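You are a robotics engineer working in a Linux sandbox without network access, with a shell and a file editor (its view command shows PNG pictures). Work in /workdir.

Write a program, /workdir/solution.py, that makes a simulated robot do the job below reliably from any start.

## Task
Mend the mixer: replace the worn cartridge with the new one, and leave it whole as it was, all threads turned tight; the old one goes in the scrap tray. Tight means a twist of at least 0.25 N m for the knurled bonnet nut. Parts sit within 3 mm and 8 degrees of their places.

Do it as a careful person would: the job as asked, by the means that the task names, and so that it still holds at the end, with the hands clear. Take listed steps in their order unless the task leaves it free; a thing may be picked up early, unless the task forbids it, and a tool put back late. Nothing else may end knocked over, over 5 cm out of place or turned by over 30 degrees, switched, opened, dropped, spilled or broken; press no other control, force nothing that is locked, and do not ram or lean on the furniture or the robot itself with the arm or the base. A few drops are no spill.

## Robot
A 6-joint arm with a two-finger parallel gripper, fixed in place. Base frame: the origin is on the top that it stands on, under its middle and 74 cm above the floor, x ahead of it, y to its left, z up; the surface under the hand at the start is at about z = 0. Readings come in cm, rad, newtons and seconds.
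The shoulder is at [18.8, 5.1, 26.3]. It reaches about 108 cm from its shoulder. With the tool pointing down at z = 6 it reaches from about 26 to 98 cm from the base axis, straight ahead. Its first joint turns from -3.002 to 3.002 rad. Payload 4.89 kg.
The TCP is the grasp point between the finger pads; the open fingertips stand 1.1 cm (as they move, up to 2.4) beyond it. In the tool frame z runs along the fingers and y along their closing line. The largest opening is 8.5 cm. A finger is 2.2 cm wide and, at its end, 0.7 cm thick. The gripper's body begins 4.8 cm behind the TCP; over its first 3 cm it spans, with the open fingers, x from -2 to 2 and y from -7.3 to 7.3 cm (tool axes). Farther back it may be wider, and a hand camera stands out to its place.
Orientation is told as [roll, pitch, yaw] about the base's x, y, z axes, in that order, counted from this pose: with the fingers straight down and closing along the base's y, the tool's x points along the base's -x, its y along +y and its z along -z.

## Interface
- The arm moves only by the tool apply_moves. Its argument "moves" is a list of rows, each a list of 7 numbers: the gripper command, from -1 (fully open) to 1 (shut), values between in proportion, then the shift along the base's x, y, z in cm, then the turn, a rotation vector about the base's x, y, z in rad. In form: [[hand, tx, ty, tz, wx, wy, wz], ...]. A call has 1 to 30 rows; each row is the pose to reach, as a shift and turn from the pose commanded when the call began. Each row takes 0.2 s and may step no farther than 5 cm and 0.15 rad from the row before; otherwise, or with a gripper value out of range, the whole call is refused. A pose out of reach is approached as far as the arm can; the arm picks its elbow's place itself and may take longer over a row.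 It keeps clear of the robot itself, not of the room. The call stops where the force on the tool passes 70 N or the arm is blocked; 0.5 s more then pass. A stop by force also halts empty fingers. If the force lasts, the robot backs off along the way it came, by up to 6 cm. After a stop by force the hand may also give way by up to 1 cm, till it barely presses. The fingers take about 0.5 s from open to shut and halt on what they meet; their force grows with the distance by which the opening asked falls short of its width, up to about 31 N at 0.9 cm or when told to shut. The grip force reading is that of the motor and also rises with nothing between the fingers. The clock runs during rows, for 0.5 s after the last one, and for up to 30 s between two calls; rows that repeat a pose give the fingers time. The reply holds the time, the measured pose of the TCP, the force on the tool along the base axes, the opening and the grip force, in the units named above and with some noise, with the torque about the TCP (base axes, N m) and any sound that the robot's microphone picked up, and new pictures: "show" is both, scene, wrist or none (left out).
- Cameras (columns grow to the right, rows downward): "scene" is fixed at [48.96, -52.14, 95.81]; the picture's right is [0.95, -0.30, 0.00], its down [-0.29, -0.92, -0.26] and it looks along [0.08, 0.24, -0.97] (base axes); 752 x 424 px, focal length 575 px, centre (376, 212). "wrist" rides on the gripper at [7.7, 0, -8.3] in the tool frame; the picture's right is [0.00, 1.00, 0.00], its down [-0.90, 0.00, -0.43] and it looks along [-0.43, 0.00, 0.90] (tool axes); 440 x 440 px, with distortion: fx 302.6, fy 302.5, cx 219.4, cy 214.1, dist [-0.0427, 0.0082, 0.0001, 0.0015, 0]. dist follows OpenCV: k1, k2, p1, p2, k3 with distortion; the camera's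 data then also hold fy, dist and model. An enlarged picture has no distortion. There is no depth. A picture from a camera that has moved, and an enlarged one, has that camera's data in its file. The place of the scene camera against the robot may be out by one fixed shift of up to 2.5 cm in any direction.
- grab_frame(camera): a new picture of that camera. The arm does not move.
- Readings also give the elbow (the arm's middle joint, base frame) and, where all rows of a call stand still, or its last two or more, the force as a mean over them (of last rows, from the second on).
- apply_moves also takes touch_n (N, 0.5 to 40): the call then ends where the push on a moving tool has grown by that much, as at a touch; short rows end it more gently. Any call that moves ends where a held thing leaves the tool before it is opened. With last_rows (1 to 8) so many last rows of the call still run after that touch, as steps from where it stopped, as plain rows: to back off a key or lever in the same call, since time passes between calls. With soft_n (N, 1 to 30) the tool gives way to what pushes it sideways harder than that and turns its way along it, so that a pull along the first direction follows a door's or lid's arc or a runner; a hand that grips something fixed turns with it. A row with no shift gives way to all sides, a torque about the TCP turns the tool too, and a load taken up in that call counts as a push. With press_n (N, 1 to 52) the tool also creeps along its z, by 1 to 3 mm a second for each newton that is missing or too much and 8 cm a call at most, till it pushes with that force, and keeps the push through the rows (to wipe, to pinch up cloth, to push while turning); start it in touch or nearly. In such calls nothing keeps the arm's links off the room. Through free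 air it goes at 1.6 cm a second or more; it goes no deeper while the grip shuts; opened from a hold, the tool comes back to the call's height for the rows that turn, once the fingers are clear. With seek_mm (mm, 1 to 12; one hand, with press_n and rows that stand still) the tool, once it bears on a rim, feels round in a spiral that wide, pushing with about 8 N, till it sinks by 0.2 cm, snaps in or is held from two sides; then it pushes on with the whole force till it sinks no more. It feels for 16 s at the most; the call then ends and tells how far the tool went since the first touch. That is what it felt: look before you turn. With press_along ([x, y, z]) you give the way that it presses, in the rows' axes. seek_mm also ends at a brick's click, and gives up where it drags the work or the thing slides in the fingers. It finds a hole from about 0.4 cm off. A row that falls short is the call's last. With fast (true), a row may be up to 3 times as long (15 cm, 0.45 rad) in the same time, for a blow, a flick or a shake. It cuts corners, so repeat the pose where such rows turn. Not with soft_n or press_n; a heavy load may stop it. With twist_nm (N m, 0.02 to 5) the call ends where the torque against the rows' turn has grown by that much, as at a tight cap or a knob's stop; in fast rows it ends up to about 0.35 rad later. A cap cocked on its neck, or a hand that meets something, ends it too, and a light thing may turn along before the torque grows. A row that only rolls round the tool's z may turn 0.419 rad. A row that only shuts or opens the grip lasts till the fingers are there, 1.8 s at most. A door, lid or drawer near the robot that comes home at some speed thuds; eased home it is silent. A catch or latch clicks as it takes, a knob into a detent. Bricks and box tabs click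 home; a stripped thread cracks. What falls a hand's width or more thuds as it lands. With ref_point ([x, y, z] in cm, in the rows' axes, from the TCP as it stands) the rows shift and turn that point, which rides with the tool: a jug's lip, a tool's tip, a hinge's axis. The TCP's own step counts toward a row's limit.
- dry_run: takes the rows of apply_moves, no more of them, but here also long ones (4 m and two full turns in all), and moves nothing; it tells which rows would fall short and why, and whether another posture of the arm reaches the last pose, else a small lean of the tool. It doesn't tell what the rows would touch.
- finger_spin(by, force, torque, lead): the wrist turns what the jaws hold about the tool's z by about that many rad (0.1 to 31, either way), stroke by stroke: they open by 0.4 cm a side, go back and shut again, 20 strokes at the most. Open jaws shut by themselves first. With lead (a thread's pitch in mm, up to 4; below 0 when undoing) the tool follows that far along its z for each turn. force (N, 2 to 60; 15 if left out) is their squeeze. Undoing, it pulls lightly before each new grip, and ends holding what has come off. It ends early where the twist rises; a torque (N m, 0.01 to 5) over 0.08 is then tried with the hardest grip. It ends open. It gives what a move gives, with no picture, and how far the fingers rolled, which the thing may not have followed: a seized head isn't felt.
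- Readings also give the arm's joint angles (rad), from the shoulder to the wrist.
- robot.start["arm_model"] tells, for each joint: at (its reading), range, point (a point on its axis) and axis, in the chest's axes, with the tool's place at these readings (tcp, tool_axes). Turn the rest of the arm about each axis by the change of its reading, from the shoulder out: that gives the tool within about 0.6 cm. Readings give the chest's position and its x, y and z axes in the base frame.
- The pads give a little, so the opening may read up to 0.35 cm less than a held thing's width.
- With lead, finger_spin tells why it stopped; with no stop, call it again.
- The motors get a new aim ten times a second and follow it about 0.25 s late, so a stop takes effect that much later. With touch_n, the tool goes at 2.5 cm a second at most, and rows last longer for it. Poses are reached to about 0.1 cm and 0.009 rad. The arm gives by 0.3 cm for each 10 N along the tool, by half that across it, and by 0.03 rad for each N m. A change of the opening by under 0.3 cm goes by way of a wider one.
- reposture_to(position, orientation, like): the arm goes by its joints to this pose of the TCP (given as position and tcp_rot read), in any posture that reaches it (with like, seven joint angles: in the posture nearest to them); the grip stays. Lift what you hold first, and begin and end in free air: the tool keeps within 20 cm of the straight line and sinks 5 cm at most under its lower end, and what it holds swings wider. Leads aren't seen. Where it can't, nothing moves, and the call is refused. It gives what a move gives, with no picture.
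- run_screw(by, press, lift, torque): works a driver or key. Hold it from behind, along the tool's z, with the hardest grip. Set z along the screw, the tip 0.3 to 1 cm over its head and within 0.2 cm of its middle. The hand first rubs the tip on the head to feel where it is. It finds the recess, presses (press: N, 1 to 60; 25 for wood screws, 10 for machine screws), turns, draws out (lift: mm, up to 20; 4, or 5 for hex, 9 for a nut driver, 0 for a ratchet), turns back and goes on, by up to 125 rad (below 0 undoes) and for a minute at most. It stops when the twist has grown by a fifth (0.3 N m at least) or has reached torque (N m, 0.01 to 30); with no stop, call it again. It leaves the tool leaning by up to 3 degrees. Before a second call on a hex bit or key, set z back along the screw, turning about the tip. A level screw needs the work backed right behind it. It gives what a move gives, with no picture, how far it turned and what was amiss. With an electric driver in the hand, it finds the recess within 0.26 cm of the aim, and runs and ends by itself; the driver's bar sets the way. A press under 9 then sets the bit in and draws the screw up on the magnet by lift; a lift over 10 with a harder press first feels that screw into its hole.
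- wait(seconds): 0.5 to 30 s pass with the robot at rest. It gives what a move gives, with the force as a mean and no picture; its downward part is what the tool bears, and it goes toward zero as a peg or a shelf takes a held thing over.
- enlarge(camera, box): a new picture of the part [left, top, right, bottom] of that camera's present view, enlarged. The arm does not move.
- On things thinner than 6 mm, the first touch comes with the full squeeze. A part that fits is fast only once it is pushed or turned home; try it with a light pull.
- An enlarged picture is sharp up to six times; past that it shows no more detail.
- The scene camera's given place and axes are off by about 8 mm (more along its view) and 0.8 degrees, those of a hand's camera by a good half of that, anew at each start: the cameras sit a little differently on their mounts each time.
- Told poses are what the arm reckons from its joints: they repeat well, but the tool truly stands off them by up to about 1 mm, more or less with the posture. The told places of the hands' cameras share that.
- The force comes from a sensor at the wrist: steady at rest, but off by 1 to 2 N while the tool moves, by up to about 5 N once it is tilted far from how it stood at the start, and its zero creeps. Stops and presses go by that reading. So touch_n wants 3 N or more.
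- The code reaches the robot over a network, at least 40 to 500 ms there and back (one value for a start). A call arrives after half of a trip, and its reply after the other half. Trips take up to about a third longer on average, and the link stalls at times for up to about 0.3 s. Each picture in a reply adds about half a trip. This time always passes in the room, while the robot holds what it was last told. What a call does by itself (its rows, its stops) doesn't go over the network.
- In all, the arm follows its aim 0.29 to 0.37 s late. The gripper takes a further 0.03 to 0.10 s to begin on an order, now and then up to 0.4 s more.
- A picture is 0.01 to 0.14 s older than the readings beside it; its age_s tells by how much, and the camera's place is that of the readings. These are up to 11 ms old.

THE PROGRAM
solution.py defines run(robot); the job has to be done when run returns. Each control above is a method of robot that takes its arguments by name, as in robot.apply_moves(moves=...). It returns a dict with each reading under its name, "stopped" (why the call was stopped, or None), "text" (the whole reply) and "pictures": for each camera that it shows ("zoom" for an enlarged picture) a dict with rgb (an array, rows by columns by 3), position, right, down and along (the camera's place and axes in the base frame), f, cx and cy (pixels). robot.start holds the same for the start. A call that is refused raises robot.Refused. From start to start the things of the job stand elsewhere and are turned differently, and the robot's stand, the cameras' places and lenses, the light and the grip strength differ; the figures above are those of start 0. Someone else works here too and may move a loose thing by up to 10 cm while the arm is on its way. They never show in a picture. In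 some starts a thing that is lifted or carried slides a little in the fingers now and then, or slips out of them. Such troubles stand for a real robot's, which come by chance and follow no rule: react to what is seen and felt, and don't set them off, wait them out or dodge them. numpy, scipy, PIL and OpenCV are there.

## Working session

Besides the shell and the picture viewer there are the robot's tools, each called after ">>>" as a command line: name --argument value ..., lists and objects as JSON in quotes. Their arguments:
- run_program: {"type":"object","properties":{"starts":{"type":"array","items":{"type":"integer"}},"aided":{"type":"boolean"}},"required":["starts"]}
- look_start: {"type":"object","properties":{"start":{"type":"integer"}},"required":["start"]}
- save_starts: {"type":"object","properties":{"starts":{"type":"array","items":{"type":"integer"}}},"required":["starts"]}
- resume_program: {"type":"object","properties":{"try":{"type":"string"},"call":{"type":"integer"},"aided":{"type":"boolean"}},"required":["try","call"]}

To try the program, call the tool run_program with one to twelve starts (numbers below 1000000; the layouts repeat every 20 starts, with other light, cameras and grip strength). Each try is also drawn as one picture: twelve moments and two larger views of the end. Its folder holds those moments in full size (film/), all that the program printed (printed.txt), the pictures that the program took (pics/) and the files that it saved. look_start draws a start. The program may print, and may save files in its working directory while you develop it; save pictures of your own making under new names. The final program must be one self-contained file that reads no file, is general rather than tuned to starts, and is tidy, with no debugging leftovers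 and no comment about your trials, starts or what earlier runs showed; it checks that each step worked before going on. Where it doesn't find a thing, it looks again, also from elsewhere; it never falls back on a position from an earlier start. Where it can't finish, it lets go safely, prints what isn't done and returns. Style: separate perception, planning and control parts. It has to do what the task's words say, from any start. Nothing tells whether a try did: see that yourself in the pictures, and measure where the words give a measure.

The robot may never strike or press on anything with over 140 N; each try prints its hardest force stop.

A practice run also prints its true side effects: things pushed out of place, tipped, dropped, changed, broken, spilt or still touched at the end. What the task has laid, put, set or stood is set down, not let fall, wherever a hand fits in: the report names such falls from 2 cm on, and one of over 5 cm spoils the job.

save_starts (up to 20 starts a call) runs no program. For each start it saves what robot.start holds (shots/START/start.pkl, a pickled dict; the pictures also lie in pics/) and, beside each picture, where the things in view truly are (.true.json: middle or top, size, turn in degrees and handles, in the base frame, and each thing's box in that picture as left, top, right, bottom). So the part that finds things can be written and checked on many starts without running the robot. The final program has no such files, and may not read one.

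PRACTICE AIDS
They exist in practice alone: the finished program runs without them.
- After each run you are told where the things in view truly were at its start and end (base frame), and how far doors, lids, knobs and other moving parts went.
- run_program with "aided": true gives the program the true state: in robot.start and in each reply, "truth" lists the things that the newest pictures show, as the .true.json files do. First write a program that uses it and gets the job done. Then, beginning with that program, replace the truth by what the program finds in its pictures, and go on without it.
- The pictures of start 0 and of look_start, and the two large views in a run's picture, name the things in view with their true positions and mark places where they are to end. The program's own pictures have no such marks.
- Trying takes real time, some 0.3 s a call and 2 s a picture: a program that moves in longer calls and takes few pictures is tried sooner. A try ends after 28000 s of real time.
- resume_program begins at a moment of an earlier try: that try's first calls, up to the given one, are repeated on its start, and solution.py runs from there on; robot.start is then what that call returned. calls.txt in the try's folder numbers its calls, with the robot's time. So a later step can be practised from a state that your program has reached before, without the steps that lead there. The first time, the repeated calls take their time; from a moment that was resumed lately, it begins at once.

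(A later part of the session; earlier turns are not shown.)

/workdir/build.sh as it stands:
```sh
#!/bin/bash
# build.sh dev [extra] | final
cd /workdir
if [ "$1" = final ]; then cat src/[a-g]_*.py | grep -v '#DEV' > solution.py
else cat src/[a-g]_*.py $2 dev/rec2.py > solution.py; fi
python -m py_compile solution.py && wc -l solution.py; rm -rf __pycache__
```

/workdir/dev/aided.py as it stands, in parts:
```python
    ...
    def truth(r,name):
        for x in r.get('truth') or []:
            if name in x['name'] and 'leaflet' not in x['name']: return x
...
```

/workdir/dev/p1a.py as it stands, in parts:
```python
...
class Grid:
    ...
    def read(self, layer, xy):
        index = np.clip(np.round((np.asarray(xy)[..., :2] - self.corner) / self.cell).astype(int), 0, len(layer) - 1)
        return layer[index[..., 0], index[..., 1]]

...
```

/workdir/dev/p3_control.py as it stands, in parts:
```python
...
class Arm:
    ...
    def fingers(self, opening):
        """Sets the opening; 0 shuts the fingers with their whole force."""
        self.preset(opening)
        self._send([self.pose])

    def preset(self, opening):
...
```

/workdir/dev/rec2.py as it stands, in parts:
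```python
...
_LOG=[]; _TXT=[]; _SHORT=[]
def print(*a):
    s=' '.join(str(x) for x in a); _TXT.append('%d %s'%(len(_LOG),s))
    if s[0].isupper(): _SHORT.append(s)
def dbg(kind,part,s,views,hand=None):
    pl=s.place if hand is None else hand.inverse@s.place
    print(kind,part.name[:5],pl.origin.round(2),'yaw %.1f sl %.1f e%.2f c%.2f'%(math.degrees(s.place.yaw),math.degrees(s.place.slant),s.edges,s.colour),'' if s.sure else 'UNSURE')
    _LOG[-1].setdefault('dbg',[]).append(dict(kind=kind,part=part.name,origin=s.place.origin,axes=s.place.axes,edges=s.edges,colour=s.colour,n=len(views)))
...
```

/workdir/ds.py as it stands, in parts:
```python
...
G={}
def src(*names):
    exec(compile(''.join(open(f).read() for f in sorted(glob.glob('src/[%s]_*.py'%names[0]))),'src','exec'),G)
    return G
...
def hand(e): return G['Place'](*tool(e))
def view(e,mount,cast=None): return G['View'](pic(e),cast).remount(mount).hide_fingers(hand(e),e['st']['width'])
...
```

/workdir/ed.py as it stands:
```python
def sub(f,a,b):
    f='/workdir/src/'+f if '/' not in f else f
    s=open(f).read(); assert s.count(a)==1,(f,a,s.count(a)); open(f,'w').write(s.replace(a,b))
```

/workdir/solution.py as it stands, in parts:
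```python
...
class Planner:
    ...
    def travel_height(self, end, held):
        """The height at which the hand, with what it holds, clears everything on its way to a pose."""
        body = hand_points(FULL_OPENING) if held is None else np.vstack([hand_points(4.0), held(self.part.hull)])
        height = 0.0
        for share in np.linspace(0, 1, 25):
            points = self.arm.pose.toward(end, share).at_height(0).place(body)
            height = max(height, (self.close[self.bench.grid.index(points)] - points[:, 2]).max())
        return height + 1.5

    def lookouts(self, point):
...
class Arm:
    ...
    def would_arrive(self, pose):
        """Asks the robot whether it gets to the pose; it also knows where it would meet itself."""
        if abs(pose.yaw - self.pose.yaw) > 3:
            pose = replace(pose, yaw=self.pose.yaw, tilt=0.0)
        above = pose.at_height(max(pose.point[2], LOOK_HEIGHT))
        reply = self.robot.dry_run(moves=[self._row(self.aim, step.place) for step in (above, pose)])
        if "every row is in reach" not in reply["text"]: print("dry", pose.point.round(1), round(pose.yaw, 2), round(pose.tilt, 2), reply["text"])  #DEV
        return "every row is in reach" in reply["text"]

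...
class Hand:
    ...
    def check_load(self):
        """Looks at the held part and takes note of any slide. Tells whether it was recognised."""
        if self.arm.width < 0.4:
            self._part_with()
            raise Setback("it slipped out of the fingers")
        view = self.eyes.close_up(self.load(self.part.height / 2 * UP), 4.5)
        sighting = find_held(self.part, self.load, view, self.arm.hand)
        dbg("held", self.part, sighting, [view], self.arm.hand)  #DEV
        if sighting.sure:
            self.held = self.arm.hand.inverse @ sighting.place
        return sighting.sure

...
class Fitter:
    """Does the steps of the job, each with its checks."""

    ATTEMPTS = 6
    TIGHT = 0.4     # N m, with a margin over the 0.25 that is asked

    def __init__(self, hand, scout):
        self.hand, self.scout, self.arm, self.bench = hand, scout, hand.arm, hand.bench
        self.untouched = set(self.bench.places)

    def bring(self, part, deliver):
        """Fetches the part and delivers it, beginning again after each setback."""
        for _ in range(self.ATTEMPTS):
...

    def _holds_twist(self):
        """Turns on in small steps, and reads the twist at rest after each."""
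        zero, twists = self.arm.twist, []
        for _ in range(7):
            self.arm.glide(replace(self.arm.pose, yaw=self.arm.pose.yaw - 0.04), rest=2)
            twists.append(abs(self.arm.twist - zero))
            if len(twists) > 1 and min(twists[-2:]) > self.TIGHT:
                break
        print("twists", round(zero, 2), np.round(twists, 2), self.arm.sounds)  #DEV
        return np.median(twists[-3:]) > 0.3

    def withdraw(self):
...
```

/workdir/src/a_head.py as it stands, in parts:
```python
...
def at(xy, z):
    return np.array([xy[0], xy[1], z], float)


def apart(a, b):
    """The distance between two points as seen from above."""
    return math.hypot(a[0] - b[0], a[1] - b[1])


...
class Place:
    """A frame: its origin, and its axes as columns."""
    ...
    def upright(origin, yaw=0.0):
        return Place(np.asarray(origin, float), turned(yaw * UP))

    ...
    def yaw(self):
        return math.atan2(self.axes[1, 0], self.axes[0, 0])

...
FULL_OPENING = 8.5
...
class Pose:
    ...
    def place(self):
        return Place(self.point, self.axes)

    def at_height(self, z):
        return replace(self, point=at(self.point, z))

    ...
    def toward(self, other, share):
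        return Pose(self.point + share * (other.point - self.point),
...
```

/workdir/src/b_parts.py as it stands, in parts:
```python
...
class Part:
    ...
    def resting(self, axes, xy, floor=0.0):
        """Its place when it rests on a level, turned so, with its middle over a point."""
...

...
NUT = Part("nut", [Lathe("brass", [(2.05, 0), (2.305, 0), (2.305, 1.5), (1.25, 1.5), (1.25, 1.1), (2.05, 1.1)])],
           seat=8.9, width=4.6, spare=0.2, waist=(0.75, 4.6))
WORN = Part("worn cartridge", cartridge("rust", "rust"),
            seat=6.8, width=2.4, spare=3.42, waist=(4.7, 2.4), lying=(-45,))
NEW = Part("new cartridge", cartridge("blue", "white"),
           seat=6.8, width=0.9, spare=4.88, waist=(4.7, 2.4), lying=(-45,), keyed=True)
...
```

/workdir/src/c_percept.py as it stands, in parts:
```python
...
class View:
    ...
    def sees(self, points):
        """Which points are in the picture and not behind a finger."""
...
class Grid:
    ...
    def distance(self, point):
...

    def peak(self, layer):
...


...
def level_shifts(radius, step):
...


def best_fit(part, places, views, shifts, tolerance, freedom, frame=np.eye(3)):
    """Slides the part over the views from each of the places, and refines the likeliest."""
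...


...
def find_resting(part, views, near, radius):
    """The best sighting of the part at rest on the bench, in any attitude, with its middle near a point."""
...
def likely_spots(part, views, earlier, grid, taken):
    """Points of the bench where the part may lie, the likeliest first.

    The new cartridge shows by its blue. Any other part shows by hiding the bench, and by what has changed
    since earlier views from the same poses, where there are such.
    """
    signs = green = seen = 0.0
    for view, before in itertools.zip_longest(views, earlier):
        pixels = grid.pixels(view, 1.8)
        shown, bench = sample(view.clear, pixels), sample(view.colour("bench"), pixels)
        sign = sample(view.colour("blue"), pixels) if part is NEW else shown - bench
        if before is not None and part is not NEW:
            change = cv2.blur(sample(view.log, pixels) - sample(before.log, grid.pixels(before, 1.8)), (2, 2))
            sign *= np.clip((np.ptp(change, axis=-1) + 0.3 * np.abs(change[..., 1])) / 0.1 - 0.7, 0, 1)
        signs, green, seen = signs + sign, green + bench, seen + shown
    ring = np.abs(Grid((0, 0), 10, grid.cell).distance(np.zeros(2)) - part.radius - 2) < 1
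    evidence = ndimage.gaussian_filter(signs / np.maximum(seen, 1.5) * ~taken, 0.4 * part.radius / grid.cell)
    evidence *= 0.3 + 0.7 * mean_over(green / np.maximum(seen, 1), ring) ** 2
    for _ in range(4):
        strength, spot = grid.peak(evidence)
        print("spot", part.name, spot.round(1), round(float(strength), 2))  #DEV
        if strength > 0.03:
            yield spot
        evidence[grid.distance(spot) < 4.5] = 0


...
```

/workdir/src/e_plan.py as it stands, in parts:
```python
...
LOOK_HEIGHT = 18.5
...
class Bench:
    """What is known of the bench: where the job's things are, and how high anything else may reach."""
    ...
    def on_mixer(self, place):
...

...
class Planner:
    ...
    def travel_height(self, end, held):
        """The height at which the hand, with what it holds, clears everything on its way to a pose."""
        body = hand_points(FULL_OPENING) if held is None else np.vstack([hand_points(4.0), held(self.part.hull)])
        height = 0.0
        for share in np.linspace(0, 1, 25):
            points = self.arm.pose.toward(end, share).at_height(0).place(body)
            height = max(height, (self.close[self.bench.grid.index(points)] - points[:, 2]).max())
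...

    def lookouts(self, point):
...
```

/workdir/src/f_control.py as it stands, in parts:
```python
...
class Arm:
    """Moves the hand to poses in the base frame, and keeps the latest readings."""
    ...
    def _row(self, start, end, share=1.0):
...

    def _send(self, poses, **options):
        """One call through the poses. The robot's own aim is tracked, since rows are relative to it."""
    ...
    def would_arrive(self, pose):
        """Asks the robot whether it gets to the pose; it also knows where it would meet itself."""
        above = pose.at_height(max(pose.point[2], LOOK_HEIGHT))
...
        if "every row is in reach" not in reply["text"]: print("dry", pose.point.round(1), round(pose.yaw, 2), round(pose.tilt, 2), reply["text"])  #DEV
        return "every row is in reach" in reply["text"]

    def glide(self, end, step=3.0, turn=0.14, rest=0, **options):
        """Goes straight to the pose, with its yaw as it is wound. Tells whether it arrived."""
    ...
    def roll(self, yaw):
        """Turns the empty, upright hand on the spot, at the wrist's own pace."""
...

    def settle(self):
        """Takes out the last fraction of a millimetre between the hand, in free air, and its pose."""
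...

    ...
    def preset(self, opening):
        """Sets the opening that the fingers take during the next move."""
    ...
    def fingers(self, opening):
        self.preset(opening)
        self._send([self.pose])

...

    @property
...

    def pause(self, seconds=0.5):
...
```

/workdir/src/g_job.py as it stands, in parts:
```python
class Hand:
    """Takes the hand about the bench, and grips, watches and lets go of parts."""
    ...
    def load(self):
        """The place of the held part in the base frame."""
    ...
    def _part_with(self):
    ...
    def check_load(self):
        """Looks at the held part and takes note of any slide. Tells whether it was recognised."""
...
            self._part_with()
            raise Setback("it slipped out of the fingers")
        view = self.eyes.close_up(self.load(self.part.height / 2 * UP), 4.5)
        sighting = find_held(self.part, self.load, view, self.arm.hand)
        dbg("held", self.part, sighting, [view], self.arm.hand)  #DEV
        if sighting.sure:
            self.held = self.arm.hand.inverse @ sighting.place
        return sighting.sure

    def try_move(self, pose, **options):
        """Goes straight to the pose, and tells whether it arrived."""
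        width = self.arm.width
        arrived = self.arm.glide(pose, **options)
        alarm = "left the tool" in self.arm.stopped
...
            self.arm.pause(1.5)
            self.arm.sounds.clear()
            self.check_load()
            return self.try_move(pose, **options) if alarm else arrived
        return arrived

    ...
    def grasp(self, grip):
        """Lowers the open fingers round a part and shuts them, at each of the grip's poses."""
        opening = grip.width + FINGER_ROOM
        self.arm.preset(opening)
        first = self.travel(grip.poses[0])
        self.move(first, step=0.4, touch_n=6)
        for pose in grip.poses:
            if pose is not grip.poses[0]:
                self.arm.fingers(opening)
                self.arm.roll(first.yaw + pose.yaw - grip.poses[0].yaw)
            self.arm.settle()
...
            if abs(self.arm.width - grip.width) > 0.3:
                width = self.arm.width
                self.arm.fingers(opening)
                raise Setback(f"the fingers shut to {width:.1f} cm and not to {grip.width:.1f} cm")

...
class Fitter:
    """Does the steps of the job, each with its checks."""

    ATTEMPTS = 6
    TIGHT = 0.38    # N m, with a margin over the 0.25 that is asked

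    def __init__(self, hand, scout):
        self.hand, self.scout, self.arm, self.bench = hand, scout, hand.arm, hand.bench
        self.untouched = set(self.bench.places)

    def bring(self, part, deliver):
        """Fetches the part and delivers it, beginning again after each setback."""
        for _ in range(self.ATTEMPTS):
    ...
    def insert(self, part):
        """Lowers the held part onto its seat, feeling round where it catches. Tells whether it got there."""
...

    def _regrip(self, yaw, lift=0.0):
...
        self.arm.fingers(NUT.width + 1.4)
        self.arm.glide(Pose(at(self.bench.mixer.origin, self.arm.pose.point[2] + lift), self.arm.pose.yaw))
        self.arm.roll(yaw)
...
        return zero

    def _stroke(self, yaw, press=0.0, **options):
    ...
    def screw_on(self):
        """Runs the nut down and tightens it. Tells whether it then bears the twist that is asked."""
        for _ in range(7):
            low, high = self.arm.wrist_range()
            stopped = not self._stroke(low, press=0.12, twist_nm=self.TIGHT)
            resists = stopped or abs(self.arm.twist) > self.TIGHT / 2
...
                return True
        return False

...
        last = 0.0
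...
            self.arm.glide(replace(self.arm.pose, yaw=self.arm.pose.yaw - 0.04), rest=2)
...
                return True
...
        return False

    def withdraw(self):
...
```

```bash
cd /workdir && python - <<'E'
from ed import sub
# control: squeeze, dry run rows
sub('f_control.py','''        if abs(pose.yaw - self.pose.yaw) > 3:
            pose = replace(pose, yaw=self.pose.yaw, tilt=0.0)
        above = pose.at_height(max(pose.point[2], LOOK_HEIGHT))
        reply = self.robot.dry_run(moves=[self._row(self.aim, step.place) for step in (above, pose)])
''','''        above = pose.at_height(max(pose.point[2], LOOK_HEIGHT))
        way = [self.pose.toward(above, share) for share in (1 / 3, 2 / 3, 1)] + [pose]
        reply = self.robot.dry_run(moves=[self._row(self.aim, step.place) for step in way])
''')
sub('f_control.py','''        """Sets the opening; 0 shuts the fingers with their whole force."""
        self.preset(opening)
        self._send([self.pose])
''','''        self.preset(opening)
        self._send([self.pose])

    def squeeze(self, width):
        """Grips a thing of that width with the whole force. Should it slip out, the fingers catch nothing inside it."""
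        self.fingers(width - 1.4 if width > 3 else 0.0)

    @property
    def empty(self):
        """Whether the fingers have shut as far as they were told."""
        return self.width < (1 - self.grip) * FULL_OPENING / 2 + 0.4
''')
sub('g_job.py','''        if self.arm.width < 0.4:
            self._part_with()''','''        if self.arm.empty:
            self._part_with()''')
sub('g_job.py','''        arrived = self.arm.glide(pose, **options)
        alarm = "left the tool" in self.arm.stopped
        if self.part and (alarm or "thud" in self.arm.sounds or self.arm.width < 0.4):
''','''        width = self.arm.width
        arrived = self.arm.glide(pose, **options)
        alarm = "left the tool" in self.arm.stopped
        if self.part and (alarm or "thud" in self.arm.sounds or self.arm.empty or self.arm.width < width - 0.3):
''')
sub('g_job.py','''            self.arm.settle()
            self.arm.fingers(0)
''','''            self.arm.settle()
            self.arm.squeeze(grip.width)
''')
sub('g_job.py','''    def _regrip(self, yaw, lift=0.0):
''','''    def _regrip(self, yaw, lift=0.0):
        """Takes the nut afresh at the yaw. Gives the twist that is read while the fingers are off it."""
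''')
sub('g_job.py','''        self.arm.roll(yaw)
        self.arm.fingers(0)
''','''        self.arm.roll(yaw)
        zero = self.arm.twist
        self.arm.squeeze(NUT.width)
        return zero
''')
sub('g_job.py','''            self._regrip(high, lift=0.0 if stopped else 0.12)
            if resists and self._holds_twist():
''','''            zero = self._regrip(high, lift=0.0 if stopped else 0.12)
            if resists and self._holds_twist(zero):
''')
sub('g_job.py','''    def _holds_twist(self):
        """Turns on in small steps, and reads the twist at rest after each."""
        zero, twists = self.arm.twist, []
        for _ in range(7):
            self.arm.glide(replace(self.arm.pose, yaw=self.arm.pose.yaw - 0.04), rest=2)
            twists.append(abs(self.arm.twist - zero))
            if len(twists) > 1 and min(twists[-2:]) > self.TIGHT:
                break
        print("twists", round(zero, 2), np.round(twists, 2), self.arm.sounds)  #DEV
        return np.median(twists[-3:]) > 0.3
''','''    def _holds_twist(self, zero):
        """Turns on in small steps till the twist, read at rest, shows twice running that the nut is tight."""
        last = 0.0
        for _ in range(20):
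            self.arm.glide(replace(self.arm.pose, yaw=self.arm.pose.yaw - 0.04), rest=2)
            twist = self.arm.twist - zero
            print("twist", round(twist, 2), self.arm.sounds)  #DEV
            if twist > self.TIGHT and last > 0.3:
                return True
            last = twist
        return False
''')
sub('g_job.py','''    TIGHT = 0.4     #''','''    TIGHT = 0.38    #''')
sub('e_plan.py','''        return height + 1.5
''','''        return height + (1.5 if held is None else 3.0)
''')
E
python - <<'E'
# how do candidate spots for the new cartridge rank under a model fit on the survey views?
import sys; sys.path.insert(0,'/workdir')
import os; os.chdir('/workdir')
from ds import *
src('a-e'); globals().update({k:v for k,v in G.items() if k not in('view','hand','load')})
G['print']=lambda *a:None
for d in sorted(glob.glob('runs/01[23]*')):
    L=load(d); S=L[0]['state']
    vs=[view(e,S['mount']) for e in L if e['name']=='grab_frame' and 'study_mixer' in e['stack']][1:]
    t=next(truth(e,'new cart') for e in L if truth(e,'new cart'))['centre']
    b=Bench(Place.upright(S['M'],S['psi']))
    o=[]
    for s in likely_spots(NEW,vs,vs,b.grid,b.fixed>0):
        t0=time.time()
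        r=best_fit(NEW,[NEW.resting(np.eye(3),s)],vs,level_shifts(2.5,.25),.4,(2,2,.2,.05,.05,.5))
        o.append('%s e%.2f c%.2f m%.0f'%('*' if apart(r.place.origin,t)<1 else ' ',r.edges,r.colour,r.merit))
    print(d[-2:],' |'.join(o),round(time.time()-t0,1))
E
```

```text
24   e0.19 c0.65 m-34 |* e0.65 c0.80 m47 |  e0.15 c0.48 m-52 |  e0.11 c0.52 m-56 0.2
40 * e0.65 c0.61 m30 |  e0.17 c0.61 m-41 |  e0.13 c0.33 m-69 |  e0.16 c0.39 m-58 0.5
41 * e0.71 c0.74 m44 |  e0.15 c0.68 m-43 |  e0.17 c0.68 m-40 |  e0.25 c0.57 m-14 0.3
42   e0.15 c0.76 m-39 |* e0.74 c0.74 m60 |  e0.18 c0.66 m-31 |  e0.14 c0.57 m-55 0.2
43 * e0.62 c0.75 m38 |  e0.19 c0.74 m-38 |  e0.13 c0.58 m-14 |  e0.31 c0.44 m-14 0.2
45   e0.20 c0.68 m-38 |* e0.72 c0.80 m62 |  e0.15 c0.54 m-50 |  e0.16 c0.59 m-50 0.6
46   e0.12 c0.68 m-58 |* e0.64 c0.74 m42 |  e0.16 c0.61 m-53 |  e0.12 c0.47 m-74 0.5
47   e0.14 c0.75 m-41 |* e0.76 c0.72 m62 |  e0.18 c0.65 m-42 |  e0.14 c0.52 m-59 0.4
48 * e0.77 c0.70 m61 |  e0.18 c0.69 m-43 |  e0.16 c0.53 m-56 |  e0.12 c0.61 m-56 0.3
49 * e0.63 c0.82 m47 |  e0.15 c0.79 m-37 |  e0.15 c0.54 m-46 |  e0.12 c0.58 m-58 0.3
50 * e0.63 c0.83 m44 |  e0.14 c0.77 m-41 |  e0.15 c0.54 m-42 |  e0.11 c0.59 m-59 0.4
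```

```bash
cd /workdir && python - <<'E'
from ed import sub
sub('c_percept.py','''    for _ in range(4):
        strength, spot = grid.peak(evidence)
        print("spot", part.name, spot.round(1), round(float(strength), 2))  #DEV
        if strength > 0.03:
            yield spot
        evidence[grid.distance(spot) < 4.5] = 0
''','''    doubtful = []
    for _ in range(6):
        strength, spot = grid.peak(evidence)
        evidence[grid.distance(spot) < 4.5] = 0
        showing = [view for view in views if view.sees(at(spot, 1.8)[None])[0]]
        if strength > 0.03 and showing:
            sighting = find_resting(part, showing, spot, 3.0)
            print("spot", part.name, spot.round(1), round(float(strength), 2), "e%.2f c%.2f" % (sighting.edges, sighting.colour))  #DEV
            if sighting.sure:
                yield sighting.place(part.middle)
            else:
                doubtful.append((strength + sighting.edges + 0.5 * sighting.colour, spot))
    yield from (spot for _, spot in sorted(doubtful, key=lambda entry: -entry[0])[:3])
''')
E
cat > dev/inj.py <<'E'


import zlib as _zlib
_INJ=dict(rng=None,left=None,done=set(),P=0.7,parts=None,span=None)
_hold0,_send0,_init0=Hand.hold,Arm._send,Arm.__init__
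def _init(self,robot):
    _init0(self,robot); _INJ['rng']=np.random.default_rng(_zlib.crc32(robot.start['pictures']['wrist']['rgb'][::7,::7].tobytes()))
def _hold(self,part,held):
    _hold0(self,part,held); on=bool(self.bench.on_mixer(self.load)); key=(part.name,on and part is not NEW or part is WORN); r=_INJ['rng']; _INJ['left']=None; _INJ['hand']=self
    if key in _INJ['done'] or (not on and NEW not in self.bench.places): return
    _INJ['done'].add(key)
    if r.random()<_INJ['P'] and (_INJ['parts'] is None or part.name in _INJ['parts']):
        _INJ['left']=r.uniform(*_INJ['span']) if _INJ['span'] else (r.uniform(0.5,9) if on and r.random()<.5 else r.uniform(2,36))
def _send(self,poses,**o):
    if _INJ['left'] is None or _INJ['hand'].part is None: return _send0(self,poses,**o)
    p=self.pose.point
    for k,q in enumerate(poses):
        _INJ['left']-=np.linalg.norm(q.point-p); p=q.point
        if _INJ['left']<0: break
    else: return _send0(self,poses,**o)
    _INJ['left']=None; g=self.grip; n=[0]; wide=float(np.clip(1-2*(self.width+1.0)/FULL_OPENING,-1,1))
    def row(a,b,share=1.0):
        r=Arm._row(self,a,b,share); n[0]+=1
        if n[0]>k-1: r[0]=wide
        return r
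    self._row=row; _send0(self,poses[:k+2]); del self._row
    _send0(self,[self.pose]); self.stopped='the held thing left the tool'
    print('inj',_INJ['hand'].part.name,self.hand.origin.round(1),round(apart(self.hand.origin,_INJ['hand'].bench.mixer.origin),1))
Hand.hold,Arm._send,Arm.__init__=_hold,_send,_init
E
python - <<'E'
import os; os.chdir('/workdir')
s=open('dev/rec2.py').read()
s=s.replace("    if s[0].isupper(): _SHORT.append(s)","    if s[0].isupper() and not s.startswith('Setback'): _SHORT.append(s if s[0]=='X' else s[:90])")
s=s.replace("""'' if s.sure else 'UNSURE')""","""'' if s.sure else 'UNSURE',_tr(part,s))""")
s=s.replace("def dbg(","""def _tr(part,s):
    for t in _LOG[-1]['reply'].get('truth') or []:
        if part.name in t['name'] and 'leaflet' not in t['name'] and (part is not NUT or 'bonnet' in t['name']):
            d=np.linalg.norm(np.array(t['centre'])-s.place(part.middle))
            return '' if d<.3 and abs(t.get('tilt',0)-math.degrees(s.place.slant))<4 else 'OFF %.1f true %s tilt %s'%(d,t['centre'],t.get('tilt'))
    return '-'
def dbg(""")
open('dev/rec2.py','w').write(s)
E
./build.sh dev dev/inj.py
```

```text
1825 solution.py
```

>>> run_program --starts '[51,52,53,54,55,56,57,58,59]' --aided true

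```text
start 51: the program ran to its end; ended at 244 s after 121 calls; force stops 0; side effects: none; picture: runs/014_start51/film.png
truly, at the start (base frame, cm): new cartridge middle [62.4, -36.1, 3.3], turned -23.0 degrees; chrome dome middle [51.5, -27.7, 10.0], turned 10.0 degrees; mixer lever middle [52.0, -30.9, 12.8], turned 10.0 degrees; scrap tray top [73.0, -42.2, 0.4], turned -45.0 degrees; mixer leaflet middle [72.3, -17.8, 13.3], turned -45.0 degrees
truly, at the end (base frame, cm): new cartridge middle [62.4, -36.1, 3.3], turned -23.0 degrees; knurled bonnet nut middle [51.5, -27.7, 9.6], turned 10.0 degrees; chrome dome middle [51.5, -27.7, 10.0], turned 10.0 degrees; mixer lever middle [51.8, -30.1, 10.5], turned 6.0 degrees; worn cartridge middle [51.5, -27.9, 10.1], turned 10.0 degrees; scrap tray top [73.0, -42.2, 0.4], turned -45.0 degrees; mixer leaflet middle [72.3, -17.8, 13.3], turned -45.0 degrees; scrap tray middle [73.0, -42.2, 1.3], turned -45.0 degrees
Stopped, since the lever is nowhere to be seen. Not done: take off the lever; take off the cpu 186

start 52: the program ran to its end; ended at 999 s after 464 calls; force stops 0; side effects: none; picture: runs/014_start52/film.png
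truly, at the start (base frame, cm): new cartridge middle [59.5, -32.3, 3.3], turned -131.0 degrees; chrome dome middle [47.9, -24.2, 10.0], turned 10.0 degrees; mixer lever middle [48.5, -27.4, 12.8], turned 10.0 degrees; scrap tray top [69.5, -38.7, 0.4], turned -45.0 degrees; fill valve leaflet middle [37.2, 25.9, 13.3], turned -45.0 degrees; black float middle [26.0, 14.0, 2.2], turned -45.0 degrees
truly, at the end (base frame, cm): chrome dome middle [47.9, -24.2, 10.0], turned 21.0 degrees; mixer lever middle [48.5, -27.4, 12.8], turned 10.0 degrees; worn cartridge middle [69.5, -38.7, 3.7], turned 10.0 degrees; scrap tray top [69.5, -38.7, 0.4], turned -45.0 degrees; mixer leaflet middle [77.4, -16.5, 13.3], turned -45.0 degrees; scrap tray middle [69.5, -38.7, 1.3], turned -45.0 degrees
The mixer is mended. cpu 114

start 53: the program ran to its end; ended at 1249 s after 837 calls; force stops 0; side effects: mx lever was dropped, not set down; mx cartridge was dropped, not set down; mx dome was dropped, not set down; picture: runs/014_start53/film.png
truly, at the start (base frame, cm): new cartridge middle [55.7, -8.9, 3.3], turned -35.0 degrees; chrome dome middle [40.9, -10.0, 10.0], turned 10.0 degrees; mixer lever middle [41.4, -13.2, 12.8], turned 10.0 degrees; scrap tray top [62.4, -24.5, 0.4], turned -45.0 degrees; scrap tray middle [62.4, -24.5, 1.3], turned -45.0 degrees
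truly, at the end (base frame, cm): chrome dome middle [40.9, -10.0, 10.0], turned 10.0 degrees; mixer lever middle [41.4, -13.2, 12.8], turned 10.0 degrees; worn cartridge middle [62.4, -24.5, 3.7], turned 10.0 degrees; scrap tray top [62.4, -24.5, 0.4], turned -45.0 degrees; mixer leaflet middle [65.7, 5.9, 13.3], turned -45.0 degrees; scrap tray middle [62.4, -24.5, 1.3], turned -45.0 degrees
The mixer is mended. cpu 172

start 54: the program ran to its end; ended at 1212 s after 699 calls; force stops 0; side effects: none; picture: runs/014_start54/film.png
truly, at the start (base frame, cm): new cartridge middle [64.1, -31.5, 3.3], turned 55.0 degrees; chrome dome middle [47.9, -31.3, 10.0], turned 10.0 degrees; mixer lever middle [48.5, -34.5, 12.8], turned 10.0 degrees; scrap tray top [53.3, -43.1, 0.4], turned -5.0 degrees; fill valve leaflet middle [37.2, 18.9, 13.3], turned -45.0 degrees; mixer leaflet middle [77.8, -19.4, 13.3], turned -49.0 degrees
truly, at the end (base frame, cm): chrome dome middle [47.9, -31.3, 10.0], turned 10.0 degrees; mixer lever middle [48.4, -34.5, 12.8], turned 9.0 degrees; worn cartridge middle [54.4, -43.9, 3.7], turned 42.0 degrees; scrap tray top [53.3, -43.1, 0.4], turned -5.0 degrees; scrap tray middle [53.3, -43.1, 1.3], turned -5.0 degrees; mixer leaflet middle [77.8, -19.4, 13.3], turned -49.0 degrees
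The mixer is mended. cpu 172

start 55: the program ran to its end; ended at 1099 s after 598 calls; force stops 0; side effects: none; picture: runs/014_start55/film.png
truly, at the start (base frame, cm): new cartridge middle [51.4, -30.2, 3.3], turned -30.0 degrees; chrome dome middle [40.9, -24.2, 10.0], turned 10.0 degrees; mixer lever middle [41.4, -27.4, 12.8], turned 10.0 degrees; scrap tray top [62.4, -38.7, 0.4], turned -45.0 degrees
truly, at the end (base frame, cm): chrome dome middle [40.9, -24.2, 10.0], turned -35.0 degrees; mixer lever middle [41.4, -27.4, 12.8], turned 9.0 degrees; worn cartridge middle [62.3, -38.7, 3.7], turned 10.0 degrees; scrap tray top [62.4, -38.7, 0.4], turned -45.0 degrees; mixer leaflet middle [68.2, -17.7, 13.3], turned -51.0 degrees; scrap tray middle [62.4, -38.7, 1.3], turned -45.0 degrees
The mixer is mended. cpu 117

start 56: the program ran to its end; ended at 1649 s after 891 calls; force stops 0; side effects: mx lever was dropped, not set down; mx dome was dropped, not set down; mx cartridge was dropped, not set down; mx nut was dropped, not set down; picture: runs/014_start56/film.png
truly, at the start (base frame, cm): new cartridge middle [61.8, -30.0, 3.3], turned -61.0 degrees; chrome dome middle [51.5, -20.6, 10.0], turned 10.0 degrees; mixer lever middle [52.0, -23.8, 12.8], turned 10.0 degrees; scrap tray top [73.0, -35.1, 0.4], turned -45.0 degrees; fill valve leaflet middle [40.8, 29.5, 13.3], turned -45.0 degrees; mixer leaflet middle [73.6, -4.9, 13.3], turned -57.0 degrees; black float middle [29.6, 17.5, 2.2], turned -45.0 degrees
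truly, at the end (base frame, cm): chrome dome middle [51.5, -20.6, 10.0], turned 97.0 degrees; mixer lever middle [52.0, -23.9, 12.8], turned 10.0 degrees; worn cartridge middle [73.0, -35.1, 3.7], turned 10.0 degrees; scrap tray top [73.0, -35.1, 0.4], turned -45.0 degrees; mixer leaflet middle [73.6, -4.9, 13.3], turned -57.0 degrees; scrap tray middle [73.0, -35.1, 1.3], turned -45.0 degrees
The mixer is mended. cpu 569

start 57: the program ran to its end; ended at 742 s after 425 calls; force stops 0; side effects: mx dome on the floor; picture: runs/014_start57/film.png
truly, at the start (base frame, cm): new cartridge middle [51.6, -17.0, 3.3], turned -147.0 degrees; chrome dome middle [40.9, -24.2, 10.0], turned 10.0 degrees; mixer lever middle [41.4, -27.4, 12.8], turned 10.0 degrees; scrap tray top [59.9, -31.9, 0.4], turned 90.0 degrees; scrap tray middle [59.9, -31.9, 1.3], turned 90.0 degrees; mixer leaflet middle [65.9, -6.1, 13.3], turned -42.0 degrees
truly, at the end (base frame, cm): new cartridge middle [40.9, -24.3, 10.0], turned 10.0 degrees; knurled bonnet nut middle [40.9, -24.2, 9.6], turned -81.0 degrees; mixer lever middle [31.9, -38.7, 1.3], turned 160.0 degrees; worn cartridge middle [59.9, -31.7, 3.7], turned 10.0 degrees; scrap tray top [59.9, -31.9, 0.4], turned 90.0 degrees; yellow lock ring middle [14.0, 7.6, 0.7], turned -45.0 degrees; black float middle [19.0, 14.0, 2.2], turned -45.0 degrees; fill valve leaflet middle [30.2, 25.9, 13.3], turned -45.0 degrees
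Stopped, since the dome lies where the hand cannot get at it. Not done: fit the dome; fit  cpu 96

start 58: the program ran to its end; ended at 161 s after 86 calls; force stops 0; side effects: none; picture: runs/014_start58/film.png
truly, at the start (base frame, cm): new cartridge middle [69.4, -14.5, 3.3], turned -162.0 degrees; chrome dome middle [55.0, -17.1, 10.0], turned 10.0 degrees; mixer lever middle [55.6, -20.3, 12.8], turned 10.0 degrees; scrap tray top [76.6, -31.6, 0.4], turned -45.0 degrees
truly, at the end (base frame, cm): new cartridge middle [69.4, -14.5, 3.3], turned -162.0 degrees; knurled bonnet nut middle [55.0, -17.1, 9.6], turned 10.0 degrees; chrome dome middle [55.0, -17.1, 10.0], turned 10.0 degrees; mixer lever middle [39.1, -22.2, 1.3], turned -101.0 degrees; worn cartridge middle [55.0, -17.3, 10.1], turned 10.0 degrees; scrap tray top [76.6, -31.6, 0.4], turned -45.0 degrees
Stopped, since there is no free spot for the lever. Not done: take off the lever; take off cpu 41

start 59: the program ran to its end; ended at 1018 s after 569 calls; force stops 0; side effects: mx lever was dropped, not set down; mx dome was dropped, not set down; mx nut was dropped, not set down; picture: runs/014_start59/film.png
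truly, at the start (base frame, cm): new cartridge middle [55.5, -38.7, 3.3], turned -4.0 degrees; chrome dome middle [40.9, -24.2, 10.0], turned 10.0 degrees; mixer lever middle [41.4, -27.4, 12.8], turned 10.0 degrees; scrap tray top [63.9, -32.5, 0.4], turned -59.0 degrees
truly, at the end (base frame, cm): chrome dome middle [40.9, -24.2, 10.0], turned 10.0 degrees; mixer lever middle [41.4, -27.4, 12.8], turned 9.0 degrees; worn cartridge middle [63.9, -32.4, 3.7], turned 13.0 degrees; scrap tray top [63.9, -32.5, 0.4], turned -59.0 degrees; scrap tray middle [63.9, -32.5, 1.3], turned -59.0 degrees; mixer leaflet middle [72.7, -15.5, 13.3], turned -41.0 degrees
The mixer is mended. cpu 204
```

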